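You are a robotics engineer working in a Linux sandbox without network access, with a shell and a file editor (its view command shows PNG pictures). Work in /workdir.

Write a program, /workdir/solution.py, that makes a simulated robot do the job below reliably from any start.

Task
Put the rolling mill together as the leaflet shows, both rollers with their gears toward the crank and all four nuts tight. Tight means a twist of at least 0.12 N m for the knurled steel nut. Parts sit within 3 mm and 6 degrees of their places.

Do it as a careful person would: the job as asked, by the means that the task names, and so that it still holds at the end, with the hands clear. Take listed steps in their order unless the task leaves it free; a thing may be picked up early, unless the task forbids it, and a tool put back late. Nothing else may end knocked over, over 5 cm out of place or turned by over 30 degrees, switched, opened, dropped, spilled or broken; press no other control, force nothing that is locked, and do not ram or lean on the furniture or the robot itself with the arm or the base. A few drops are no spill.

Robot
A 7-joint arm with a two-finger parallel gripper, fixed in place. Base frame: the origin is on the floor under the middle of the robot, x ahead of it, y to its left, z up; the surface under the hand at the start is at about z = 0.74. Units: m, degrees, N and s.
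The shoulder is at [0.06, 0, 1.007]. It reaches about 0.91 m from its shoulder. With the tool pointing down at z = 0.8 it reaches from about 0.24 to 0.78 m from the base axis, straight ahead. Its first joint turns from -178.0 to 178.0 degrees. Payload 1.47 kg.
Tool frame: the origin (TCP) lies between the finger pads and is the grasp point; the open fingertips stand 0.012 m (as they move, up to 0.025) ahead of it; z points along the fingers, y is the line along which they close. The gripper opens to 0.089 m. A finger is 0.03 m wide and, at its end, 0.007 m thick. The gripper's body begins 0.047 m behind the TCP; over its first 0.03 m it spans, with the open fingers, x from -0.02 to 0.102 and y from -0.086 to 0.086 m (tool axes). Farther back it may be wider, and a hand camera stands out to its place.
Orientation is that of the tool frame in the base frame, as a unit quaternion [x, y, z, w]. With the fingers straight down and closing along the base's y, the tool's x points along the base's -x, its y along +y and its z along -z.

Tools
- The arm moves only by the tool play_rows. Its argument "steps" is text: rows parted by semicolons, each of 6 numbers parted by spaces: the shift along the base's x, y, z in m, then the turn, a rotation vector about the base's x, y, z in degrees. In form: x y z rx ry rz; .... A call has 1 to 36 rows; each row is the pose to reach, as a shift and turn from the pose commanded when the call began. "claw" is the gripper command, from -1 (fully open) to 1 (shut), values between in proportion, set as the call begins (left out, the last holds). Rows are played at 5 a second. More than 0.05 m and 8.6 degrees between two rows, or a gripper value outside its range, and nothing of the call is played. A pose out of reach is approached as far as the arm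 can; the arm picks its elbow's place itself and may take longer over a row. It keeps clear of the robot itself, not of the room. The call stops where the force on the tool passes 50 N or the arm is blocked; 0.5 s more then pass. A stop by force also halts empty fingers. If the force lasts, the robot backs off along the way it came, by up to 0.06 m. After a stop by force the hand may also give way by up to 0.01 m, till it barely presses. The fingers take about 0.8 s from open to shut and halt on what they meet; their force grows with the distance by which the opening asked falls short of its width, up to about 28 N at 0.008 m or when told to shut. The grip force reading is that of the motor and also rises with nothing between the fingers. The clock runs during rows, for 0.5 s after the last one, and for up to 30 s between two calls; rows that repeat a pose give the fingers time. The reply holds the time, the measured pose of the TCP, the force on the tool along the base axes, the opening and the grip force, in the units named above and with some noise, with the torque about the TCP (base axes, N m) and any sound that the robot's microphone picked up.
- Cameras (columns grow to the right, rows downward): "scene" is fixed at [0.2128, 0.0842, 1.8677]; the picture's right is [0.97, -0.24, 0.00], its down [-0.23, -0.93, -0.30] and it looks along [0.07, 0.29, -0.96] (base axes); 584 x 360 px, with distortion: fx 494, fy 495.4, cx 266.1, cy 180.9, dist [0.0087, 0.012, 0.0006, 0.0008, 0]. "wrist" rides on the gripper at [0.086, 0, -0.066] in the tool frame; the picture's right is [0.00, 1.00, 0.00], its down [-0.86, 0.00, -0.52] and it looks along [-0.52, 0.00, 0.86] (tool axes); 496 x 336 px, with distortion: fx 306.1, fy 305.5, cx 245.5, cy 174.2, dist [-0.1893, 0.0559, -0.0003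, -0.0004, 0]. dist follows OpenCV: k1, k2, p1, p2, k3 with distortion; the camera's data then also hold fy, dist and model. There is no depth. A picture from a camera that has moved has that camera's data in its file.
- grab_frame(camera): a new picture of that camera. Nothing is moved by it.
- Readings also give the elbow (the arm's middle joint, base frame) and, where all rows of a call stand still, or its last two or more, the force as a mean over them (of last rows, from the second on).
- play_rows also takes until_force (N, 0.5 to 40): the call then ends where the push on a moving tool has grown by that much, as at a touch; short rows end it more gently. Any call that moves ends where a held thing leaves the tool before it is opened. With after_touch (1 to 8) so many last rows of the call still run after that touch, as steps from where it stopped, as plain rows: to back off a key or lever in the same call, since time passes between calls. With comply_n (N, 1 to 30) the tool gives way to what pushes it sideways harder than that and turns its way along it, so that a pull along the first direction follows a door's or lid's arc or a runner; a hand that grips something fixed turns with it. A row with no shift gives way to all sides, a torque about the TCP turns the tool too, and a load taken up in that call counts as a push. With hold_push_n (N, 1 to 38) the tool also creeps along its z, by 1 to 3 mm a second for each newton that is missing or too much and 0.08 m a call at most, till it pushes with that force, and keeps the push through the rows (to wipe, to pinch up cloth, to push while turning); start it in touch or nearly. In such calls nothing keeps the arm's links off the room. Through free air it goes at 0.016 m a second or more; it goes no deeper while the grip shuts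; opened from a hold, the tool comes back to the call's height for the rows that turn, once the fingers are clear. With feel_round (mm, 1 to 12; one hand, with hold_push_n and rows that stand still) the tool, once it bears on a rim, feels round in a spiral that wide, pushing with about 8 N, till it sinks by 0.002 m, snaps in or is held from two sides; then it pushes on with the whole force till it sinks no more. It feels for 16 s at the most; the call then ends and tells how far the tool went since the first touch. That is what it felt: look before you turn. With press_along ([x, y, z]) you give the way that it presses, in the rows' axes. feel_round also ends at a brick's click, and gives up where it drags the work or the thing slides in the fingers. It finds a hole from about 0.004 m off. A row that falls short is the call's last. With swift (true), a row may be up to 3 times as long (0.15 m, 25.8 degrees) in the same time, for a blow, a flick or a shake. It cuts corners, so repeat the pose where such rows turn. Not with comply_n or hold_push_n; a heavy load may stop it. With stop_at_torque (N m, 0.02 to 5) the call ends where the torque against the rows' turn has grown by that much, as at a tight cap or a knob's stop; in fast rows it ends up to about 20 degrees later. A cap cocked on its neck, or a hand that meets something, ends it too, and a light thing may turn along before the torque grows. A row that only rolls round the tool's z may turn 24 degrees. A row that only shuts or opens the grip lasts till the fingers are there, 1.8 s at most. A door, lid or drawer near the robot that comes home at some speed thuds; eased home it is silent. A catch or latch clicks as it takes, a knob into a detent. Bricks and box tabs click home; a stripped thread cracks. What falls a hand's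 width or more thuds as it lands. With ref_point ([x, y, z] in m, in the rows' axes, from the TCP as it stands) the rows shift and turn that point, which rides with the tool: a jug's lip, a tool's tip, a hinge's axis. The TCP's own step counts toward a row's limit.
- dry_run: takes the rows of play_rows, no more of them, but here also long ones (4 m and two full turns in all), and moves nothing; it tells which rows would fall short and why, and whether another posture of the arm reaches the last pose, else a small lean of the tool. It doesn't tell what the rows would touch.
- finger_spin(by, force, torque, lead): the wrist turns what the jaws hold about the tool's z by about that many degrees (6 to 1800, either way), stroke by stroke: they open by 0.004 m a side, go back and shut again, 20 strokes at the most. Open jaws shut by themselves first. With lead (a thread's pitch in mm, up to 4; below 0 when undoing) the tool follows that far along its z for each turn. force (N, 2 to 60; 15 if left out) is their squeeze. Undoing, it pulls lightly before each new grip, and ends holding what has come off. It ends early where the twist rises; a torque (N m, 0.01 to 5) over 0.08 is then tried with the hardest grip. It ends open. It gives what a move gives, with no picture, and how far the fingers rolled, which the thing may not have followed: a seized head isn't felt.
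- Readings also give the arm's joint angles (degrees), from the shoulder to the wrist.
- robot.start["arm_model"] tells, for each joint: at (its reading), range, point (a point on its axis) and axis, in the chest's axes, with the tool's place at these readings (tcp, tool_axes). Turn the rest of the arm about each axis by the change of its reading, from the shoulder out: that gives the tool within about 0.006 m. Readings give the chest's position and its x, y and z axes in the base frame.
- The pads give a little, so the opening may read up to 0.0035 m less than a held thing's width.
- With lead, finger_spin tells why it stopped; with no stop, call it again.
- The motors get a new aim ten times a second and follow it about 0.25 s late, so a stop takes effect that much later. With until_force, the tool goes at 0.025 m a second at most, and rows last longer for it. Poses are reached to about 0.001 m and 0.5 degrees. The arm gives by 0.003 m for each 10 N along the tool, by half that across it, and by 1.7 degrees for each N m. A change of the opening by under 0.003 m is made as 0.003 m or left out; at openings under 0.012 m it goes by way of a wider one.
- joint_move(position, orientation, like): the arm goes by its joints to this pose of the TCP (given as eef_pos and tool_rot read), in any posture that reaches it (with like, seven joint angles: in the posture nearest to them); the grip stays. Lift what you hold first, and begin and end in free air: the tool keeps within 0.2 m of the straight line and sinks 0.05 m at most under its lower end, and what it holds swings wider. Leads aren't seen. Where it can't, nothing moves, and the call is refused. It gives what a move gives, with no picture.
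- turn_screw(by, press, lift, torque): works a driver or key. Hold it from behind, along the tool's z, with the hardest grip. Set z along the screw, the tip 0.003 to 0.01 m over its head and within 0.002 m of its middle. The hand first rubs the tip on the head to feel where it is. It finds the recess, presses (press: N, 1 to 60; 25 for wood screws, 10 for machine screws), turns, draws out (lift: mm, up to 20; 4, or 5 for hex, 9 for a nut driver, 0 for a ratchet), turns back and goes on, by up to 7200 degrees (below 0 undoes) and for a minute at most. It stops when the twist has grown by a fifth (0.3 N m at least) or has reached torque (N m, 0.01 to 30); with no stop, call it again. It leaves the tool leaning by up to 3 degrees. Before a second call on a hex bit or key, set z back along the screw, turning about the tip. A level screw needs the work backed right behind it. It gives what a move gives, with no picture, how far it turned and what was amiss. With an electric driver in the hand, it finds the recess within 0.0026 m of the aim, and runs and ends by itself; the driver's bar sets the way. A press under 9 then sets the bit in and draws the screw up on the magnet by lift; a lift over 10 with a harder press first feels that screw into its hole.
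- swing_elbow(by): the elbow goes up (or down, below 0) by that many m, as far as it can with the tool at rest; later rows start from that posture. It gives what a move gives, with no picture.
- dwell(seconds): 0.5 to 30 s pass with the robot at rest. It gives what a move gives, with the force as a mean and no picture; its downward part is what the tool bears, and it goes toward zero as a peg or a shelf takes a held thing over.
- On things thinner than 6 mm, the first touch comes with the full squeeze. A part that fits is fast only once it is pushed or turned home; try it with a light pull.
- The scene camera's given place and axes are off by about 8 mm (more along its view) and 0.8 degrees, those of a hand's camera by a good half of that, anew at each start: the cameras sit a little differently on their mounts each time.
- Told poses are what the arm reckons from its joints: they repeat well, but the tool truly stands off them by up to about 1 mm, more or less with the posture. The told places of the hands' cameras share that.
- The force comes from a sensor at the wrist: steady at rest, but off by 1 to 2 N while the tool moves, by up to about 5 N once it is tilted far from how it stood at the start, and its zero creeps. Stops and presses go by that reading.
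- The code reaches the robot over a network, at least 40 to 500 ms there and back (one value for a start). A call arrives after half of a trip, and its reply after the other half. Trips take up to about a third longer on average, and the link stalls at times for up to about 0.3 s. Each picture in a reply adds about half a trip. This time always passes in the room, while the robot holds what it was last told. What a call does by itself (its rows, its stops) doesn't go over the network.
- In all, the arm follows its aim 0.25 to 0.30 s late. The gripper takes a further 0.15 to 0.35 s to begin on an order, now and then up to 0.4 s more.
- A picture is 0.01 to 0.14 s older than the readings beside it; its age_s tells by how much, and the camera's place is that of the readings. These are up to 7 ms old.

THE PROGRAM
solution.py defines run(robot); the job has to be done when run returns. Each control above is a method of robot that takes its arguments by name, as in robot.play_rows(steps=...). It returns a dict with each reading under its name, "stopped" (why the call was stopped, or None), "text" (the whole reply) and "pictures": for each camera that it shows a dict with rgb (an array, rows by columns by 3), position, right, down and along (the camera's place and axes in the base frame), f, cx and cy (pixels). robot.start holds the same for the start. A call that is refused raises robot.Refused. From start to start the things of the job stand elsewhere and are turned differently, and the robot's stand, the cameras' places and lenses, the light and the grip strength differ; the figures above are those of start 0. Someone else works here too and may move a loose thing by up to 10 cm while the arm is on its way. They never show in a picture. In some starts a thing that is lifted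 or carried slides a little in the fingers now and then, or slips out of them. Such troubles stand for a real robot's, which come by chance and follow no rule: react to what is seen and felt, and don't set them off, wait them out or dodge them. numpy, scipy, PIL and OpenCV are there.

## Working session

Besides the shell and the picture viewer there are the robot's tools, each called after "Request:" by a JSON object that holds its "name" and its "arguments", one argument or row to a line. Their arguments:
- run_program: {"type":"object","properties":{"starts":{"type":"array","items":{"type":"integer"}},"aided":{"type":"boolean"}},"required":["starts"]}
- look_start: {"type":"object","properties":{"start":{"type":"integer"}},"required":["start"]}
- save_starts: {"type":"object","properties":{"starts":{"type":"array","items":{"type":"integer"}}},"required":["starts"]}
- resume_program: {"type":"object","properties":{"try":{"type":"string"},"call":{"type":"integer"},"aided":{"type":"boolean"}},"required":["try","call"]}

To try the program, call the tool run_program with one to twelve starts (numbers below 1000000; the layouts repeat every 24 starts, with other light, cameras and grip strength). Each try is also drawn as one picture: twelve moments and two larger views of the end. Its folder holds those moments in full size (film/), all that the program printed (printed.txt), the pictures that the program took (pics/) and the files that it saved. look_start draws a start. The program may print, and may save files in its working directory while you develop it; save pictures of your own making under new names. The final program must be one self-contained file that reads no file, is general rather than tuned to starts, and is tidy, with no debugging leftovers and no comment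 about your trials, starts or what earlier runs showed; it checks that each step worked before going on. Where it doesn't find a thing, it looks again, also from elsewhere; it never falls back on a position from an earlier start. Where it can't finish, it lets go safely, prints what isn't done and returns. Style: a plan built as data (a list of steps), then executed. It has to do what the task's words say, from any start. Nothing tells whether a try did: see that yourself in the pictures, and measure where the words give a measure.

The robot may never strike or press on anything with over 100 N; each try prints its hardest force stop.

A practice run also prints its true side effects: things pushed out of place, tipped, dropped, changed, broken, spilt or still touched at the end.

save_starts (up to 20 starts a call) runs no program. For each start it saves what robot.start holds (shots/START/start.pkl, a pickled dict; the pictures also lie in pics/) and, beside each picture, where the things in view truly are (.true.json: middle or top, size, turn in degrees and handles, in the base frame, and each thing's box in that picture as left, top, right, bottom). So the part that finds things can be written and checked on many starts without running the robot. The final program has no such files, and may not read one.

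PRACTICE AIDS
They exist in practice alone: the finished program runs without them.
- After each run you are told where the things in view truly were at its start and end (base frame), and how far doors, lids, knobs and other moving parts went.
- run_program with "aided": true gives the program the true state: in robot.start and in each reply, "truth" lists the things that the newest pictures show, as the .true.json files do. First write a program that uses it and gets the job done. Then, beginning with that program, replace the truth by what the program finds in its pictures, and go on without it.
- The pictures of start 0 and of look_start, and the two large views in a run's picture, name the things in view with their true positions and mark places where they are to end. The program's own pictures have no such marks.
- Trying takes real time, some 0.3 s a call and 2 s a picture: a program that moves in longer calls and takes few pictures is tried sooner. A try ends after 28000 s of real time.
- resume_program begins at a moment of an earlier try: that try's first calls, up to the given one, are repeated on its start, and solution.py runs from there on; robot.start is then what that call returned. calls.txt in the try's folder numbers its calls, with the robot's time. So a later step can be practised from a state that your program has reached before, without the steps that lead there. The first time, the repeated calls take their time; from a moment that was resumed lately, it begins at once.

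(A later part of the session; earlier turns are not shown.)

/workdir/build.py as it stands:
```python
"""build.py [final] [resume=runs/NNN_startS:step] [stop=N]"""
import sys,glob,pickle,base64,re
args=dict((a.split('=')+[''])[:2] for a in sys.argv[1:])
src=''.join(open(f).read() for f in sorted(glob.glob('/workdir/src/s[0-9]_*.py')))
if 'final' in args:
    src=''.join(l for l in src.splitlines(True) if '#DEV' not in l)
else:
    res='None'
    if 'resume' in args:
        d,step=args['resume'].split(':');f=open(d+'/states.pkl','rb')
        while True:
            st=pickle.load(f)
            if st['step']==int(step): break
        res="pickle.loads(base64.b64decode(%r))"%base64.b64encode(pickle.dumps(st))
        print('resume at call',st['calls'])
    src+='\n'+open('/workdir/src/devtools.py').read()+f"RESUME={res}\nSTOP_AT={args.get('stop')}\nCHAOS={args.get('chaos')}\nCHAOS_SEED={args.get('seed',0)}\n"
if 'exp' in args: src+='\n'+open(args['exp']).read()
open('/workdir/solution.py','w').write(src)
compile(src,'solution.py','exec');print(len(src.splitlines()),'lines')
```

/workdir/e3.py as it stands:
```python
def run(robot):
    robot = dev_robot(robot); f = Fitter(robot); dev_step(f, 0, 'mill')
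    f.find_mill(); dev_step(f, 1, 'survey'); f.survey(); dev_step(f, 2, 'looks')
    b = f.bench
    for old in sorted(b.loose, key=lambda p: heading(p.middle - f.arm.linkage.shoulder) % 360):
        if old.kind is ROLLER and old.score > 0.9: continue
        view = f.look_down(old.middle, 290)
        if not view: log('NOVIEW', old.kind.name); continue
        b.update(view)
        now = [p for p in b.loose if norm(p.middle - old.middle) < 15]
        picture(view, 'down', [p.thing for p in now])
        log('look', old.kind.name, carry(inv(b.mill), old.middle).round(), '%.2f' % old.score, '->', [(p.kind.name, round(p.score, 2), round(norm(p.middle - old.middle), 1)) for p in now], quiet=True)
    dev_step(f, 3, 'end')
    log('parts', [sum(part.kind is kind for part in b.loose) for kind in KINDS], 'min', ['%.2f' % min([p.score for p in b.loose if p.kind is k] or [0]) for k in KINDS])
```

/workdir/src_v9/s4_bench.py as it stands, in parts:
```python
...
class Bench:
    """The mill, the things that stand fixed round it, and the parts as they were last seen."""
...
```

```bash
cd /workdir && R="runs/025_start72 runs/025_start75 runs/025_start78 runs/025_start81 runs/022_start97 runs/022_start102"; (python t43.py src $R > /tmp/a.txt &  python t43.py src_v9 $R > /tmp/b.txt; wait); echo NEW; cat /tmp/a.txt; echo OLD; cat /tmp/b.txt; python build.py exp=e3.py
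```

```text
NEW
extra 025_start72 58 nut [280.  -8.] 0.54 ['roller']
extra 025_start72 58 nut [301.  -7.] 0.60 ['roller']
extra 025_start72 58 nut [254.  -6.] 0.52 []
extra 025_start72 61 nut [259.  72.] 0.60 []
extra 025_start75 31 small gear [ 107. -170.] 0.51 ['large gear']
extra 025_start75 35 nut [250.  62.] 0.61 []
extra 025_start75 50 nut [357.  -5.] 0.53 []
extra 025_start75 50 nut [324.  -8.] 0.60 ['roller']
extra 025_start75 57 nut [261.  74.] 0.58 []
extra 025_start78 39 nut [-96.  81.] 0.57 ['large gear']
extra 025_start78 53 nut [252.  -3.] 0.50 []
extra 025_start78 57 nut [261.  68.] 0.52 []
extra 025_start81 39 nut [122.  43.] 0.84 ['nut']
extra 025_start81 43 nut [125.  43.] 0.93 ['nut']
extra 025_start81 60 nut [259.  72.] 0.54 []
extra 022_start97 39 small gear [ 205. -162.] 0.54 ['large gear']
extra 022_start97 51 nut [151. 139.] 0.62 ['nut']
extra 022_start97 59 nut [257.  73.] 0.57 []
extra 022_start102 37 nut [255.  61.] 0.58 []
extra 022_start102 41 nut [-95.  81.] 0.61 ['large gear']
extra 022_start102 52 nut [357.  -2.] 0.62 []
extra 022_start102 52 nut [326.  -8.] 0.57 ['roller']
extra 022_start102 59 nut [257.  75.] 0.63 []
extra 022_start102 62 nut [-307.   15.] 0.98 ['bearing cap']
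extra 022_start102 62 nut [-120.  -60.] 0.78 ['low bearing']
spring 32 missed 0 score p5 1.04 med 1.10
small gear 22 missed 0 score p5 0.90 med 1.18
bridge 3 missed 0 score p5 1.15 med 1.18
nut 42 missed 0 score p5 0.96 med 1.08
roller 22 missed 0 score p5 0.88 med 1.01
large gear 9 missed 0 score p5 0.83 med 0.88
bearing cap 2 missed 0 score p5 1.16 med 1.20
low bearing 6 missed 0 score p5 0.81 med 1.15
tall bearing 2 missed 0 score p5 1.10 med 1.12
OLD
extra 025_start72 58 nut [280.  -8.] 0.54 ['roller']
extra 025_start72 58 nut [301.  -7.] 0.60 ['roller']
extra 025_start72 58 nut [254.  -6.] 0.52 []
extra 025_start72 61 nut [259.  72.] 0.60 []
extra 025_start75 31 small gear [ 107. -170.] 0.51 ['large gear']
extra 025_start75 35 nut [250.  62.] 0.61 []
extra 025_start75 50 nut [357.  -5.] 0.53 []
extra 025_start75 50 nut [324.  -8.] 0.60 ['roller']
extra 025_start75 57 nut [261.  74.] 0.58 []
extra 025_start78 39 nut [-96.  81.] 0.57 ['large gear']
extra 025_start78 53 nut [252.  -3.] 0.50 []
extra 025_start78 57 nut [261.  68.] 0.52 []
extra 025_start81 39 nut [122.  43.] 0.84 ['nut']
extra 025_start81 43 nut [125.  43.] 0.93 ['nut']
extra 025_start81 60 nut [259.  72.] 0.54 []
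extra 022_start97 39 small gear [ 205. -162.] 0.54 ['large gear']
extra 022_start97 51 nut [151. 139.] 0.62 ['nut']
extra 022_start97 59 nut [257.  73.] 0.57 []
extra 022_start102 37 nut [255.  61.] 0.58 []
extra 022_start102 41 nut [-95.  81.] 0.61 ['large gear']
extra 022_start102 52 nut [357.  -2.] 0.62 []
extra 022_start102 52 nut [326.  -8.] 0.57 ['roller']
extra 022_start102 59 nut [257.  75.] 0.63 []
extra 022_start102 62 nut [-307.   15.] 0.98 ['bearing cap']
extra 022_start102 62 nut [-120.  -60.] 0.78 ['low bearing']
spring 32 missed 0 score p5 1.04 med 1.10
small gear 22 missed 0 score p5 0.90 med 1.18
bridge 3 missed 0 score p5 1.11 med 1.14
nut 42 missed 0 score p5 0.96 med 1.08
roller 22 missed 0 score p5 0.88 med 1.01
large gear 9 missed 0 score p5 0.83 med 0.88
bearing cap 2 missed 0 score p5 1.16 med 1.20
low bearing 6 missed 0 score p5 0.81 med 1.15
tall bearing 2 missed 0 score p5 1.10 med 1.12
1851 lines
```

Request:
{"name": "run_program", "arguments": {
  "starts": [120,198,246,221,250,241,202,170],
  "aided": true
}}

```text
start 120: the program ran to its end; ended at 256 s after 123 calls; force stops 0; side effects: none; picture: runs/032_start120/film.png
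truly, at the start (base frame, m): tall bronze bearing middle [0.004, 0.476, 0.753], turned 43.0 degrees; low brass bearing middle [0.285, 0.698, 0.748], turned -160.0 degrees; dark bearing cap middle [0.08, 0.607, 0.749], turned -3.0 degrees; tall bronze bearing middle [0.087, 0.487, 0.753], turned 13.0 degrees; low brass bearing middle [0.168, 0.445, 0.748], turned -36.0 degrees; dark bearing cap middle [0.309, 0.562, 0.749], turned -144.0 degrees; steel roller middle [0.626, 0.166, 0.765], turned 43.0 degrees; steel roller middle [0.678, 0.219, 0.765], turned 43.0 degrees; red spring middle [0.413, 0.552, 0.75], turned 142.0 degrees; red spring middle [0.351, 0.584, 0.75], turned -27.0 degrees; red spring middle [0.343, 0.447, 0.75], turned 171.0 degrees; red spring middle [0.353, 0.257, 0.75], turned 60.0 degrees; green top bridge middle [0.193, 0.344, 0.752], turned 133.0 degrees; small brass gear middle [0.7, 0.353, 0.752], turned -141.0 degrees; small brass gear middle [0.544, 0.296, 0.752], turned 156.0 degrees; large gear with handle middle [0.654, 0.019, 0.766], turned -149.0 degrees
truly, at the end (base frame, m): tall bronze bearing middle [0.004, 0.476, 0.753], turned 43.0 degrees; low brass bearing middle [0.285, 0.698, 0.748], turned -160.0 degrees; dark bearing cap middle [0.08, 0.607, 0.749], turned -3.0 degrees; tall bronze bearing middle [0.087, 0.487, 0.753], turned 13.0 degrees; low brass bearing middle [0.168, 0.445, 0.748], turned -36.0 degrees; dark bearing cap middle [0.309, 0.562, 0.749], turned -144.0 degrees; steel roller middle [0.626, 0.166, 0.765], turned 43.0 degrees; steel roller middle [0.678, 0.219, 0.765], turned 43.0 degrees; red spring middle [0.413, 0.552, 0.75], turned 142.0 degrees; red spring middle [0.351, 0.584, 0.75], turned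 -27.0 degrees; red spring middle [0.343, 0.447, 0.75], turned 171.0 degrees; red spring middle [0.353, 0.257, 0.75], turned 60.0 degrees; green top bridge middle [0.193, 0.344, 0.752], turned 133.0 degrees; small brass gear middle [0.544, 0.296, 0.752], turned 156.0 degrees; large gear with handle middle [0.654, 0.019, 0.766], turned -149.0 degrees; knurled steel nut middle [0.308, 0.193, 0.75], turned -99.0 degrees
spot_mill 0.798512876033783
spot_mill 0.8717604279518127
mill [414.34 386.99 738.44   0.     0.   -44.92] share 0.87 views 8 mount [-0.24 -4.26 -2.48  0.2   0.7  -0.08]
mill [414.38 387.   738.61   0.     0.   -44.89] views 10 mount [-0.15 -3.64 -2.81  0.31  0.67 -0.13]
parts [2, 1, 1, 2, 2, 2, 2, 4, 4]
parts [2, 1, 1, 2, 2, 2, 2, 4, 5] min ['1.07', '1.18', '0.93', '1.02', '1.15', '1.16', '1.19', '1.08', '0.54']

start 198: the program ran to its end; ended at 238 s after 137 calls; force stops 0; side effects: none; picture: runs/032_start198/film.png
truly, at the start (base frame, m): tall bronze bearing middle [0.323, 0.399, 0.753], turned 12.0 degrees; low brass bearing middle [0.482, 0.137, 0.748], turned 117.0 degrees; dark bearing cap middle [0.585, 0.364, 0.749], turned 174.0 degrees; tall bronze bearing middle [0.768, 0.401, 0.753], turned 108.0 degrees; low brass bearing middle [0.665, 0.245, 0.748], turned -104.0 degrees; dark bearing cap middle [0.512, 0.313, 0.749], turned -12.0 degrees; steel roller middle [0.56, -0.275, 0.765], turned -2.0 degrees; steel roller middle [0.634, -0.275, 0.765], turned -2.0 degrees; red spring middle [0.461, 0.193, 0.75], turned 139.0 degrees; red spring middle [0.569, 0.223, 0.75], turned 145.0 degrees; red spring middle [0.481, -0.031, 0.75], turned 142.0 degrees; red spring middle [0.359, 0.202, 0.75], turned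 -178.0 degrees; green top bridge middle [0.414, 0.329, 0.752], turned -106.0 degrees; small brass gear middle [0.824, -0.171, 0.752], turned 64.0 degrees; small brass gear middle [0.545, -0.101, 0.752], turned 134.0 degrees; large gear with handle middle [0.65, 0.15, 0.766], turned 171.0 degrees
truly, at the end (base frame, m): tall bronze bearing middle [0.323, 0.399, 0.753], turned 12.0 degrees; low brass bearing middle [0.482, 0.137, 0.748], turned 117.0 degrees; dark bearing cap middle [0.585, 0.364, 0.749], turned 174.0 degrees; tall bronze bearing middle [0.768, 0.401, 0.753], turned 108.0 degrees; low brass bearing middle [0.665, 0.245, 0.748], turned -104.0 degrees; dark bearing cap middle [0.512, 0.313, 0.749], turned -12.0 degrees; steel roller middle [0.56, -0.275, 0.765], turned -2.0 degrees; steel roller middle [0.634, -0.275, 0.765], turned -2.0 degrees; red spring middle [0.461, 0.193, 0.75], turned 139.0 degrees; red spring middle [0.569, 0.223, 0.75], turned 145.0 degrees; red spring middle [0.481, -0.031, 0.75], turned 142.0 degrees; red spring middle [0.359, 0.202, 0.75], turned -178.0 degrees; green top bridge middle [0.414, 0.329, 0.752], turned -106.0 degrees; small brass gear middle [0.824, -0.171, 0.752], turned 64.0 degrees; small brass gear middle [0.545, -0.101, 0.752], turned 134.0 degrees; large gear with handle middle [0.65, 0.15, 0.766], turned 171.0 degrees
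spot_mill 0.6706987619400024
spot_mill 0.9239411354064941
mill [566.18  29.27 739.95  -0.    -0.   -90.16] share 0.86 views 8 mount [-0.44 -1.1   0.86  0.05  0.09  0.09]
mill [566.15  29.32 739.52  -0.    -0.   -90.12] views 10 mount [-0.31 -1.43  0.99 -0.01  0.06  0.05]
parts [2, 1, 1, 2, 2, 2, 2, 4, 4]
parts [2, 1, 1, 2, 2, 2, 2, 4, 4] min ['1.03', '1.17', '0.96', '1.10', '1.18', '1.17', '1.09', '1.11', '1.05']

start 246: the program ran to its end; ended at 242 s after 133 calls; force stops 0; side effects: none; picture: runs/032_start246/film.png
truly, at the start (base frame, m): tall bronze bearing middle [0.323, 0.399, 0.753], turned 12.0 degrees; low brass bearing middle [0.482, 0.137, 0.748], turned 117.0 degrees; dark bearing cap middle [0.585, 0.364, 0.749], turned 174.0 degrees; tall bronze bearing middle [0.768, 0.401, 0.753], turned 108.0 degrees; low brass bearing middle [0.665, 0.245, 0.748], turned -104.0 degrees; dark bearing cap middle [0.512, 0.313, 0.749], turned -12.0 degrees; steel roller middle [0.56, -0.275, 0.765], turned -2.0 degrees; steel roller middle [0.634, -0.275, 0.765], turned -2.0 degrees; red spring middle [0.461, 0.193, 0.75], turned 139.0 degrees; red spring middle [0.569, 0.223, 0.75], turned 145.0 degrees; red spring middle [0.481, -0.031, 0.75], turned 142.0 degrees; red spring middle [0.359, 0.202, 0.75], turned -178.0 degrees; green top bridge middle [0.414, 0.329, 0.752], turned -106.0 degrees; small brass gear middle [0.824, -0.171, 0.752], turned 64.0 degrees; small brass gear middle [0.545, -0.101, 0.752], turned 134.0 degrees; large gear with handle middle [0.65, 0.15, 0.766], turned 171.0 degrees
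truly, at the end (base frame, m): tall bronze bearing middle [0.323, 0.399, 0.753], turned 12.0 degrees; low brass bearing middle [0.482, 0.137, 0.748], turned 117.0 degrees; dark bearing cap middle [0.585, 0.364, 0.749], turned 174.0 degrees; tall bronze bearing middle [0.768, 0.401, 0.753], turned 108.0 degrees; low brass bearing middle [0.665, 0.245, 0.748], turned -104.0 degrees; dark bearing cap middle [0.512, 0.313, 0.749], turned -12.0 degrees; steel roller middle [0.56, -0.275, 0.765], turned -2.0 degrees; steel roller middle [0.634, -0.275, 0.765], turned -2.0 degrees; red spring middle [0.461, 0.193, 0.75], turned 139.0 degrees; red spring middle [0.569, 0.223, 0.75], turned 145.0 degrees; red spring middle [0.481, -0.031, 0.75], turned 142.0 degrees; red spring middle [0.359, 0.202, 0.75], turned -178.0 degrees; green top bridge middle [0.414, 0.329, 0.752], turned -106.0 degrees; small brass gear middle [0.824, -0.171, 0.752], turned 64.0 degrees; small brass gear middle [0.545, -0.101, 0.752], turned 134.0 degrees; large gear with handle middle [0.65, 0.15, 0.766], turned 171.0 degrees
spot_mill 0.664347231388092
spot_mill 0.8845878839492798
mill [566.1   29.36 739.55   0.     0.   -89.89] share 0.89 views 8 mount [  3.85   2.1  -13.25   0.1    0.49  -0.09]
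mill [566.12  29.38 739.37  -0.    -0.   -90.03] views 10 mount [  4.36   1.94 -13.32   0.04   0.39   0.05]
parts [2, 1, 1, 2, 2, 2, 2, 4, 4]
parts [2, 1, 1, 2, 2, 2, 2, 4, 6] min ['0.98', '1.19', '0.96', '1.14', '1.15', '1.22', '1.17', '1.08', '0.50']

start 221: the program ran to its end; ended at 221 s after 127 calls; force stops 0; side effects: none; picture: runs/032_start221/film.png
truly, at the start (base frame, m): tall bronze bearing middle [0.207, 0.47, 0.753], turned 173.0 degrees; low brass bearing middle [0.462, 0.477, 0.748], turned 16.0 degrees; dark bearing cap middle [0.143, 0.53, 0.749], turned 143.0 degrees; tall bronze bearing middle [0.28, 0.533, 0.753], turned -144.0 degrees; low brass bearing middle [0.379, 0.577, 0.748], turned 48.0 degrees; dark bearing cap middle [0.343, 0.424, 0.749], turned 89.0 degrees; steel roller middle [0.661, 0.131, 0.765], turned 43.0 degrees; steel roller middle [0.713, 0.183, 0.765], turned 43.0 degrees; red spring middle [0.366, 0.508, 0.75], turned 159.0 degrees; red spring middle [0.298, 0.662, 0.75], turned 48.0 degrees; red spring middle [0.266, 0.438, 0.75], turned -62.0 degrees; red spring middle [0.075, 0.496, 0.75], turned 177.0 degrees; green top bridge middle [0.279, 0.318, 0.752], turned -98.0 degrees; small brass gear middle [0.715, 0.0, 0.752], turned -58.0 degrees; small brass gear middle [0.527, 0.258, 0.752], turned 141.0 degrees; large gear with handle middle [0.457, 0.208, 0.766], turned 105.0 degrees
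truly, at the end (base frame, m): tall bronze bearing middle [0.207, 0.47, 0.753], turned 173.0 degrees; low brass bearing middle [0.462, 0.477, 0.748], turned 16.0 degrees; dark bearing cap middle [0.143, 0.53, 0.749], turned 143.0 degrees; tall bronze bearing middle [0.28, 0.533, 0.753], turned -144.0 degrees; low brass bearing middle [0.379, 0.577, 0.748], turned 48.0 degrees; dark bearing cap middle [0.343, 0.424, 0.749], turned 89.0 degrees; steel roller middle [0.661, 0.131, 0.765], turned 43.0 degrees; steel roller middle [0.713, 0.183, 0.765], turned 43.0 degrees; red spring middle [0.366, 0.508, 0.75], turned 159.0 degrees; red spring middle [0.298, 0.662, 0.75], turned 48.0 degrees; red spring middle [0.266, 0.438, 0.75], turned -62.0 degrees; red spring middle [0.075, 0.496, 0.75], turned 177.0 degrees; green top bridge middle [0.279, 0.318, 0.752], turned -98.0 degrees; small brass gear middle [0.715, 0.0, 0.752], turned -58.0 degrees; small brass gear middle [0.527, 0.258, 0.752], turned 141.0 degrees; large gear with handle middle [0.457, 0.208, 0.766], turned 105.0 degrees
spot_mill 0.785794198513031
spot_mill 0.7872600555419922
mill [450.27 352.25 739.83   0.     0.   -44.99] share 0.92 views 8 mount [-2.77 -2.79  5.3   0.06 -0.03 -0.2 ]
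mill [450.21 352.3  740.03   0.     0.   -44.94] views 10 mount [-2.71 -2.31  5.22  0.14 -0.05 -0.22]
parts [2, 1, 1, 2, 2, 2, 2, 4, 4]
parts [2, 1, 1, 2, 2, 2, 2, 4, 4] min ['0.96', '1.17', '0.94', '1.15', '1.19', '1.23', '1.16', '1.09', '1.10']

start 250: the program ran to its end; ended at 229 s after 132 calls; force stops 0; side effects: none; picture: runs/032_start250/film.png
truly, at the start (base frame, m): tall bronze bearing middle [0.209, 0.384, 0.753], turned -122.0 degrees; low brass bearing middle [0.33, 0.582, 0.748], turned -76.0 degrees; dark bearing cap middle [0.325, 0.4, 0.749], turned -126.0 degrees; tall bronze bearing middle [0.498, 0.567, 0.753], turned 89.0 degrees; low brass bearing middle [0.222, 0.593, 0.748], turned -43.0 degrees; dark bearing cap middle [0.181, 0.745, 0.749], turned 176.0 degrees; steel roller middle [0.696, 0.237, 0.765], turned 43.0 degrees; steel roller middle [0.749, 0.289, 0.765], turned 43.0 degrees; red spring middle [0.206, 0.457, 0.75], turned -157.0 degrees; red spring middle [0.095, 0.551, 0.75], turned -26.0 degrees; red spring middle [0.368, 0.508, 0.75], turned 129.0 degrees; red spring middle [0.438, 0.518, 0.75], turned 85.0 degrees; green top bridge middle [0.457, 0.194, 0.752], turned 135.0 degrees; small brass gear middle [0.612, 0.41, 0.752], turned 135.0 degrees; small brass gear middle [0.493, 0.301, 0.752], turned 114.0 degrees; large gear with handle middle [0.387, 0.444, 0.766], turned 54.0 degrees
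truly, at the end (base frame, m): tall bronze bearing middle [0.209, 0.384, 0.753], turned -122.0 degrees; low brass bearing middle [0.33, 0.582, 0.748], turned -76.0 degrees; dark bearing cap middle [0.325, 0.4, 0.749], turned -126.0 degrees; tall bronze bearing middle [0.498, 0.567, 0.753], turned 89.0 degrees; low brass bearing middle [0.222, 0.593, 0.748], turned -43.0 degrees; dark bearing cap middle [0.181, 0.745, 0.749], turned 176.0 degrees; steel roller middle [0.696, 0.237, 0.765], turned 43.0 degrees; steel roller middle [0.749, 0.289, 0.765], turned 43.0 degrees; red spring middle [0.206, 0.457, 0.75], turned -157.0 degrees; red spring middle [0.095, 0.551, 0.75], turned -26.0 degrees; red spring middle [0.368, 0.508, 0.75], turned 129.0 degrees; red spring middle [0.438, 0.518, 0.75], turned 85.0 degrees; green top bridge middle [0.457, 0.194, 0.752], turned 135.0 degrees; small brass gear middle [0.612, 0.41, 0.752], turned 135.0 degrees; small brass gear middle [0.493, 0.301, 0.752], turned 114.0 degrees; large gear with handle middle [0.387, 0.444, 0.766], turned 54.0 degrees
spot_mill 0.5
spot_mill 0.9264613389968872
spot_mill 0.7963296175003052
mill [485.19 457.22 739.78   0.     0.   -45.01] share 0.87 views 8 mount [ 2.76 -5.94  0.1   0.19  0.26  0.06]
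mill [485.16 457.22 739.77   0.     0.   -45.02] views 10 mount [ 3.03 -5.74 -0.06  0.22  0.2   0.05]
parts [2, 1, 1, 2, 2, 2, 2, 4, 4]
parts [2, 1, 1, 2, 2, 2, 2, 4, 4] min ['0.95', '1.19', '0.89', '1.04', '1.17', '1.14', '1.10', '1.06', '1.10']

start 241: the program ran to its end; ended at 244 s after 136 calls; force stops 0; side effects: none; picture: runs/032_start241/film.png
truly, at the start (base frame, m): tall bronze bearing middle [0.126, 0.39, 0.753], turned 24.0 degrees; low brass bearing middle [0.304, 0.303, 0.748], turned -53.0 degrees; dark bearing cap middle [0.088, 0.501, 0.749], turned 2.0 degrees; tall bronze bearing middle [0.419, 0.479, 0.753], turned 37.0 degrees; low brass bearing middle [0.505, 0.495, 0.748], turned -140.0 degrees; dark bearing cap middle [0.189, 0.441, 0.749], turned -177.0 degrees; steel roller middle [0.696, 0.096, 0.765], turned 43.0 degrees; steel roller middle [0.749, 0.148, 0.765], turned 43.0 degrees; red spring middle [0.384, 0.353, 0.75], turned 39.0 degrees; red spring middle [0.302, 0.377, 0.75], turned 140.0 degrees; red spring middle [0.437, 0.389, 0.75], turned 102.0 degrees; green top bridge middle [0.385, 0.162, 0.752], turned -132.0 degrees; small brass gear middle [0.627, 0.339, 0.752], turned -64.0 degrees; small brass gear middle [0.511, 0.195, 0.752], turned 172.0 degrees; large gear with handle middle [0.52, 0.047, 0.766], turned -180.0 degrees; knurled steel nut middle [0.307, 0.214, 0.75], turned 104.0 degrees
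truly, at the end (base frame, m): tall bronze bearing middle [0.126, 0.39, 0.753], turned 24.0 degrees; low brass bearing middle [0.304, 0.303, 0.748], turned -53.0 degrees; dark bearing cap middle [0.088, 0.501, 0.749], turned 2.0 degrees; tall bronze bearing middle [0.419, 0.479, 0.753], turned 37.0 degrees; low brass bearing middle [0.505, 0.495, 0.748], turned -140.0 degrees; dark bearing cap middle [0.189, 0.441, 0.749], turned -177.0 degrees; steel roller middle [0.696, 0.096, 0.765], turned 43.0 degrees; steel roller middle [0.749, 0.148, 0.765], turned 43.0 degrees; green top bridge middle [0.385, 0.162, 0.752], turned -132.0 degrees; small brass gear middle [0.627, 0.339, 0.752], turned -64.0 degrees; small brass gear middle [0.511, 0.195, 0.752], turned 172.0 degrees; large gear with handle middle [0.52, 0.047, 0.766], turned -180.0 degrees; knurled steel nut middle [0.307, 0.214, 0.75], turned 104.0 degrees; knurled steel nut middle [0.683, 0.32, 0.75], turned -126.0 degrees; knurled steel nut middle [0.611, 0.214, 0.75], turned -22.0 degrees; knurled steel nut middle [0.651, -0.049, 0.75], turned 98.0 degrees
spot_mill 0.8018772006034851
spot_mill 0.7456257343292236
mill [485.38 316.11 739.83   0.     0.   -45.11] share 0.91 views 8 mount [-9.12 -3.88  5.8  -0.17 -0.75 -0.13]
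mill [485.34 316.11 739.61   0.     0.   -45.01] views 10 mount [-9.13 -3.86  5.85 -0.16 -0.74 -0.22]
parts [2, 1, 1, 2, 2, 2, 2, 4, 4]
parts [2, 1, 1, 2, 2, 2, 2, 4, 4] min ['1.10', '1.19', '0.90', '1.14', '1.17', '1.16', '1.09', '1.09', '1.05']

start 202: the program ran to its end; ended at 213 s after 132 calls; force stops 0; side effects: none; picture: runs/032_start202/film.png
truly, at the start (base frame, m): tall bronze bearing middle [0.209, 0.384, 0.753], turned -122.0 degrees; low brass bearing middle [0.33, 0.581, 0.748], turned -76.0 degrees; dark bearing cap middle [0.325, 0.4, 0.749], turned -126.0 degrees; tall bronze bearing middle [0.498, 0.567, 0.753], turned 89.0 degrees; low brass bearing middle [0.222, 0.593, 0.748], turned -43.0 degrees; dark bearing cap middle [0.182, 0.745, 0.749], turned 176.0 degrees; steel roller middle [0.696, 0.237, 0.765], turned 43.0 degrees; steel roller middle [0.749, 0.289, 0.765], turned 43.0 degrees; red spring middle [0.206, 0.457, 0.75], turned -157.0 degrees; red spring middle [0.095, 0.551, 0.75], turned -26.0 degrees; red spring middle [0.368, 0.508, 0.75], turned 129.0 degrees; red spring middle [0.439, 0.517, 0.75], turned 85.0 degrees; green top bridge middle [0.457, 0.194, 0.752], turned 135.0 degrees; small brass gear middle [0.612, 0.41, 0.752], turned 135.0 degrees; small brass gear middle [0.493, 0.301, 0.752], turned 114.0 degrees; large gear with handle middle [0.387, 0.444, 0.766], turned 54.0 degrees
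truly, at the end (base frame, m): tall bronze bearing middle [0.209, 0.384, 0.753], turned -122.0 degrees; low brass bearing middle [0.33, 0.581, 0.748], turned -76.0 degrees; dark bearing cap middle [0.325, 0.4, 0.749], turned -126.0 degrees; tall bronze bearing middle [0.498, 0.567, 0.753], turned 89.0 degrees; low brass bearing middle [0.222, 0.593, 0.748], turned -43.0 degrees; dark bearing cap middle [0.182, 0.745, 0.749], turned 176.0 degrees; steel roller middle [0.696, 0.237, 0.765], turned 43.0 degrees; steel roller middle [0.749, 0.289, 0.765], turned 43.0 degrees; red spring middle [0.206, 0.457, 0.75], turned -157.0 degrees; red spring middle [0.095, 0.551, 0.75], turned -26.0 degrees; red spring middle [0.368, 0.508, 0.75], turned 129.0 degrees; red spring middle [0.439, 0.517, 0.75], turned 85.0 degrees; green top bridge middle [0.457, 0.194, 0.752], turned 135.0 degrees; small brass gear middle [0.612, 0.41, 0.752], turned 135.0 degrees; small brass gear middle [0.493, 0.301, 0.752], turned 114.0 degrees; large gear with handle middle [0.387, 0.444, 0.766], turned 54.0 degrees
spot_mill 0.5
spot_mill 0.846775233745575
spot_mill 0.825680136680603
mill [485.97 457.52 739.63   0.     0.   -44.9 ] share 0.94 views 8 mount [-1.39 -0.09  6.24  0.14 -0.02  0.37]
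mill [485.97 457.53 739.32   0.     0.   -45.06] views 10 mount [-0.91 -0.03  6.16  0.17 -0.13  0.51]
parts [2, 1, 1, 2, 2, 2, 2, 4, 4]
parts [2, 1, 1, 2, 2, 2, 2, 4, 4] min ['1.02', '1.18', '0.71', '1.04', '1.17', '1.18', '1.10', '0.98', '1.05']

start 170: the program ran to its end; ended at 233 s after 133 calls; force stops 0; side effects: none; picture: runs/032_start170/film.png
truly, at the start (base frame, m): tall bronze bearing middle [0.438, 0.517, 0.753], turned -163.0 degrees; low brass bearing middle [0.207, 0.512, 0.748], turned -39.0 degrees; dark bearing cap middle [0.243, 0.374, 0.749], turned -4.0 degrees; tall bronze bearing middle [0.508, 0.445, 0.753], turned -97.0 degrees; low brass bearing middle [0.394, 0.424, 0.748], turned 23.0 degrees; dark bearing cap middle [0.354, 0.629, 0.749], turned -22.0 degrees; steel roller middle [0.696, 0.096, 0.765], turned 43.0 degrees; steel roller middle [0.749, 0.148, 0.765], turned 43.0 degrees; red spring middle [0.269, 0.504, 0.75], turned -168.0 degrees; red spring middle [0.354, 0.359, 0.75], turned 71.0 degrees; red spring middle [0.34, 0.47, 0.75], turned -158.0 degrees; red spring middle [0.618, 0.339, 0.75], turned 76.0 degrees; green top bridge middle [0.364, 0.176, 0.752], turned -32.0 degrees; small brass gear middle [0.873, 0.281, 0.752], turned 131.0 degrees; small brass gear middle [0.591, 0.266, 0.752], turned -14.0 degrees; large gear with handle middle [0.513, 0.105, 0.766], turned -161.0 degrees
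truly, at the end (base frame, m): tall bronze bearing middle [0.438, 0.517, 0.753], turned -163.0 degrees; low brass bearing middle [0.207, 0.512, 0.748], turned -39.0 degrees; dark bearing cap middle [0.243, 0.374, 0.749], turned -4.0 degrees; tall bronze bearing middle [0.508, 0.445, 0.753], turned -97.0 degrees; low brass bearing middle [0.394, 0.424, 0.748], turned 23.0 degrees; dark bearing cap middle [0.354, 0.629, 0.749], turned -22.0 degrees; steel roller middle [0.696, 0.096, 0.765], turned 43.0 degrees; steel roller middle [0.749, 0.148, 0.765], turned 43.0 degrees; red spring middle [0.269, 0.504, 0.75], turned -168.0 degrees; red spring middle [0.354, 0.359, 0.75], turned 71.0 degrees; red spring middle [0.34, 0.47, 0.75], turned -158.0 degrees; red spring middle [0.618, 0.339, 0.75], turned 76.0 degrees; green top bridge middle [0.364, 0.176, 0.752], turned -32.0 degrees; small brass gear middle [0.873, 0.281, 0.752], turned 131.0 degrees; small brass gear middle [0.591, 0.266, 0.752], turned -14.0 degrees; large gear with handle middle [0.513, 0.105, 0.766], turned -161.0 degrees
spot_mill 0.6361727714538574
spot_mill 0.8882964849472046
mill [487.   316.01 739.98   0.     0.   -44.67] share 0.89 views 8 mount [ -5.39   5.13 -13.3    0.22   0.32   0.17]
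mill [486.96 316.17 739.48   0.     0.   -44.95] views 10 mount [ -4.6    4.7  -13.67   0.14   0.15   0.43]
parts [2, 1, 1, 2, 2, 2, 2, 4, 4]
parts [2, 1, 1, 2, 2, 2, 2, 4, 4] min ['0.99', '1.19', '0.97', '1.05', '1.18', '0.97', '1.16', '1.14', '1.10']
```

```bash
cd /workdir && cp -r src src_v10
grep -n "fit(" src/s*.py | grep -v "def " | cut -c1-190; sed -n '/def candidates/,/def free_spot/p;/def moves/,/^class Fitter/p;/def recover/,/def give_up/p' src/s8_fitter.py; cat t17.py | head -30; cat dv.py
```

```text
src/s4_bench.py:94:            pose, share = fit(view, kind.shape, pose, freedoms, (4, 3, 2, 1.5), colour=kind.colour, others=near)
src/s4_bench.py:121:            fits = [fit(view, *guess.thing, 'xy', (2, 1.5), colour=kind.colour, others=self.round_about(view, guess))
src/s4_bench.py:141:                _, share = fit(view, kind.shape, pose, 'xy', (2, 1.5), others=others, stiffness=20)
src/s7_scout.py:112:        self.bench = Bench(fit(view, MILL, mill, 'xyc', (8, 5, 3), colour='green')[0])
src/s8_fitter.py:169:            pose, _ = fit(view, kind.shape, pose, freedoms, (6, 4, 3, 2, 1.5), axes, kind.colour, [view.hand])
src/s8_fitter.py:186:        pose, _ = fit(view, kind.shape, tool @ self.load.pose, 'xb', (8, 6, 4, 3, 2, 1.5), axes, None, [view.hand])
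src/s8_fitter.py:281:        mill, share = fit(view, MILL, bench.mill, 'xy', (3, 2, 1.5), others=others)
    def candidates(self, kind):
        """The loose parts of a kind, each freshly seen; sweeps the bench again when they run out."""
        bench, tried = self.bench, []
        for offset in (None, (0, 0), (-100, 60)):
            for view in self.sweep(offset) if offset else []:
                bench.update(view)
            for _ in range(8):
                parts = [part for part in bench.loose
                         if part.kind is kind and all(norm(part.middle - point) > 6 for point in tried)]
                if not parts:
                    break
                point = min(parts, key=lambda part: norm(part.middle - bench.mill[:3, 3]) - 300 * part.score).middle
                view = self.look_down(point, 290)
                if view:
                    bench.update(view)
                tried.append(point)
                for part in [part for part in bench.loose if part.kind is kind and norm(part.middle - point) < 6]:
                    if view and len(bench.rests(kind)) > 1:
                        bench.tell_rest(part, [view] + self.look_round(part.middle))
                    yield part

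    def free_spot(self, space):
    def moves(self, kind, place):
        """Moves that help to get a part of that kind to its place, or None for each that fails; the plainest first."""
        for part in self.candidates(kind):
            yield self.move_toward(part, place)
            for _ in range(3):
                yield self.move_aside(part, odd=True)
            for other in sorted(self.bench.loose, key=lambda other: norm(other.middle - part.middle)):
                if 0 < norm(other.middle - part.middle) < 130:
                    yield self.move_aside(other)
            for slack in (1.5, 3):
                yield self.move_aside(part, odd=True, slack=slack)


class Fitter(Planner):
    def recover(self):
        """Gets the hand back up, sets down what it still holds, and looks for what it lost."""
        arm, bench = self.arm, self.bench
        arm.play([arm.aim] * 3)
        if bench is None:
            return
        bench.upset.add(self.handled)
        if self.load: picture(arm.look(), 'trouble', [(self.load.kind.shape, arm.pose @ self.load.pose)])  #DEV
        self.way_out = self.way_out or [shift(0, 0, SAFE_HEIGHT - self.room(self.space(), arm.pose)[1]) @ arm.aim]
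        self.rise()
        if self.load and not self.holds():
            self.load = None
            for view in self.sweep():
                bench.update(view)
        elif self.load:
            stances = list(filter(None, (stop.stance(self.grasp) for stop in self.stops(self.load.kind, self.space()))))
            if not stances:
                raise Setback(f'there is no room to set the {self.load.kind.name} down')
            self.set_down(min(stances, key=lambda stance: stance.cost))

    def give_up(self):
"""re-fit logged low views"""
from dv import *
def bench_of(st):
    b=Bench(st['mill'])
    if st['sheet'] is not None: b.fixtures+=[(SHEET,st['sheet']),(SHEET_FOOT,st['sheet']@turn(X,SHEET_LEAN))]
    b.loose=[Part(KINDS[t[0]],*t[1:]) for t in st['loose']];b.fitted=[Part(KINDS[t[0]],*t[1:]) for t in st['fitted']]
    return b
def lows(runs,kinds,tag='low'):
    for run in runs:
        for r in records(run):
            if r[0].endswith(tag) and KINDS[r[6][0][0][0]] in kinds:
                v,items=rebuild(run,r);b=bench_of(r[7]);k=KINDS[r[6][0][0][0]]
                p=min([p for p in b.loose if p.kind is k],key=lambda p:norm(p.middle-carry(items[0][1],k.middle)))
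                yield run,r[0],v,b,p,items[0][1]
if __name__=='__main__':
    ims=[]
    for run,name,v,b,p,T in lows(sorted(glob.glob('runs/014*')),[NUT]):
        c=v.pixels(p.middle)
        ims.append(label(overlay(v,[(p.kind.shape,T)],2.5,roi=(c[0],c[1],100,100)),run[-7:]+name[3:10]))
    grid(ims,7,'v/a.png')
"""dv.py run out cols name-substring... : overlays of logged views"""
from dev import *
def records(run):
    out=[];f=open(run+'/views.pkl','rb')
    while True:
        try: out.append(pickle.load(f))
        except EOFError: return out
def rebuild(run,r):
    name,num,pose,tool,width,wood,items,st=r
    v=View({**num,'rgb':cv2.imdecode(num['rgb'],1)},wood=wood);v.pose=pose;v.hand=(jaws(round(width)),tool)
    return v,[(KINDS[k[0]].shape if k else MILL,T) for k,T in items]
if __name__=='__main__':
    run=sys.argv[1];ims=[]
    for r in records(run):
        if any(a in r[0] for a in sys.argv[4:]):
            v,items=rebuild(run,r);ims.append(label(overlay(v,items,1.5 if int(sys.argv[3])<3 else 1,others=[v.hand]),r[0]))
    grid(ims,int(sys.argv[3]),sys.argv[2])
```

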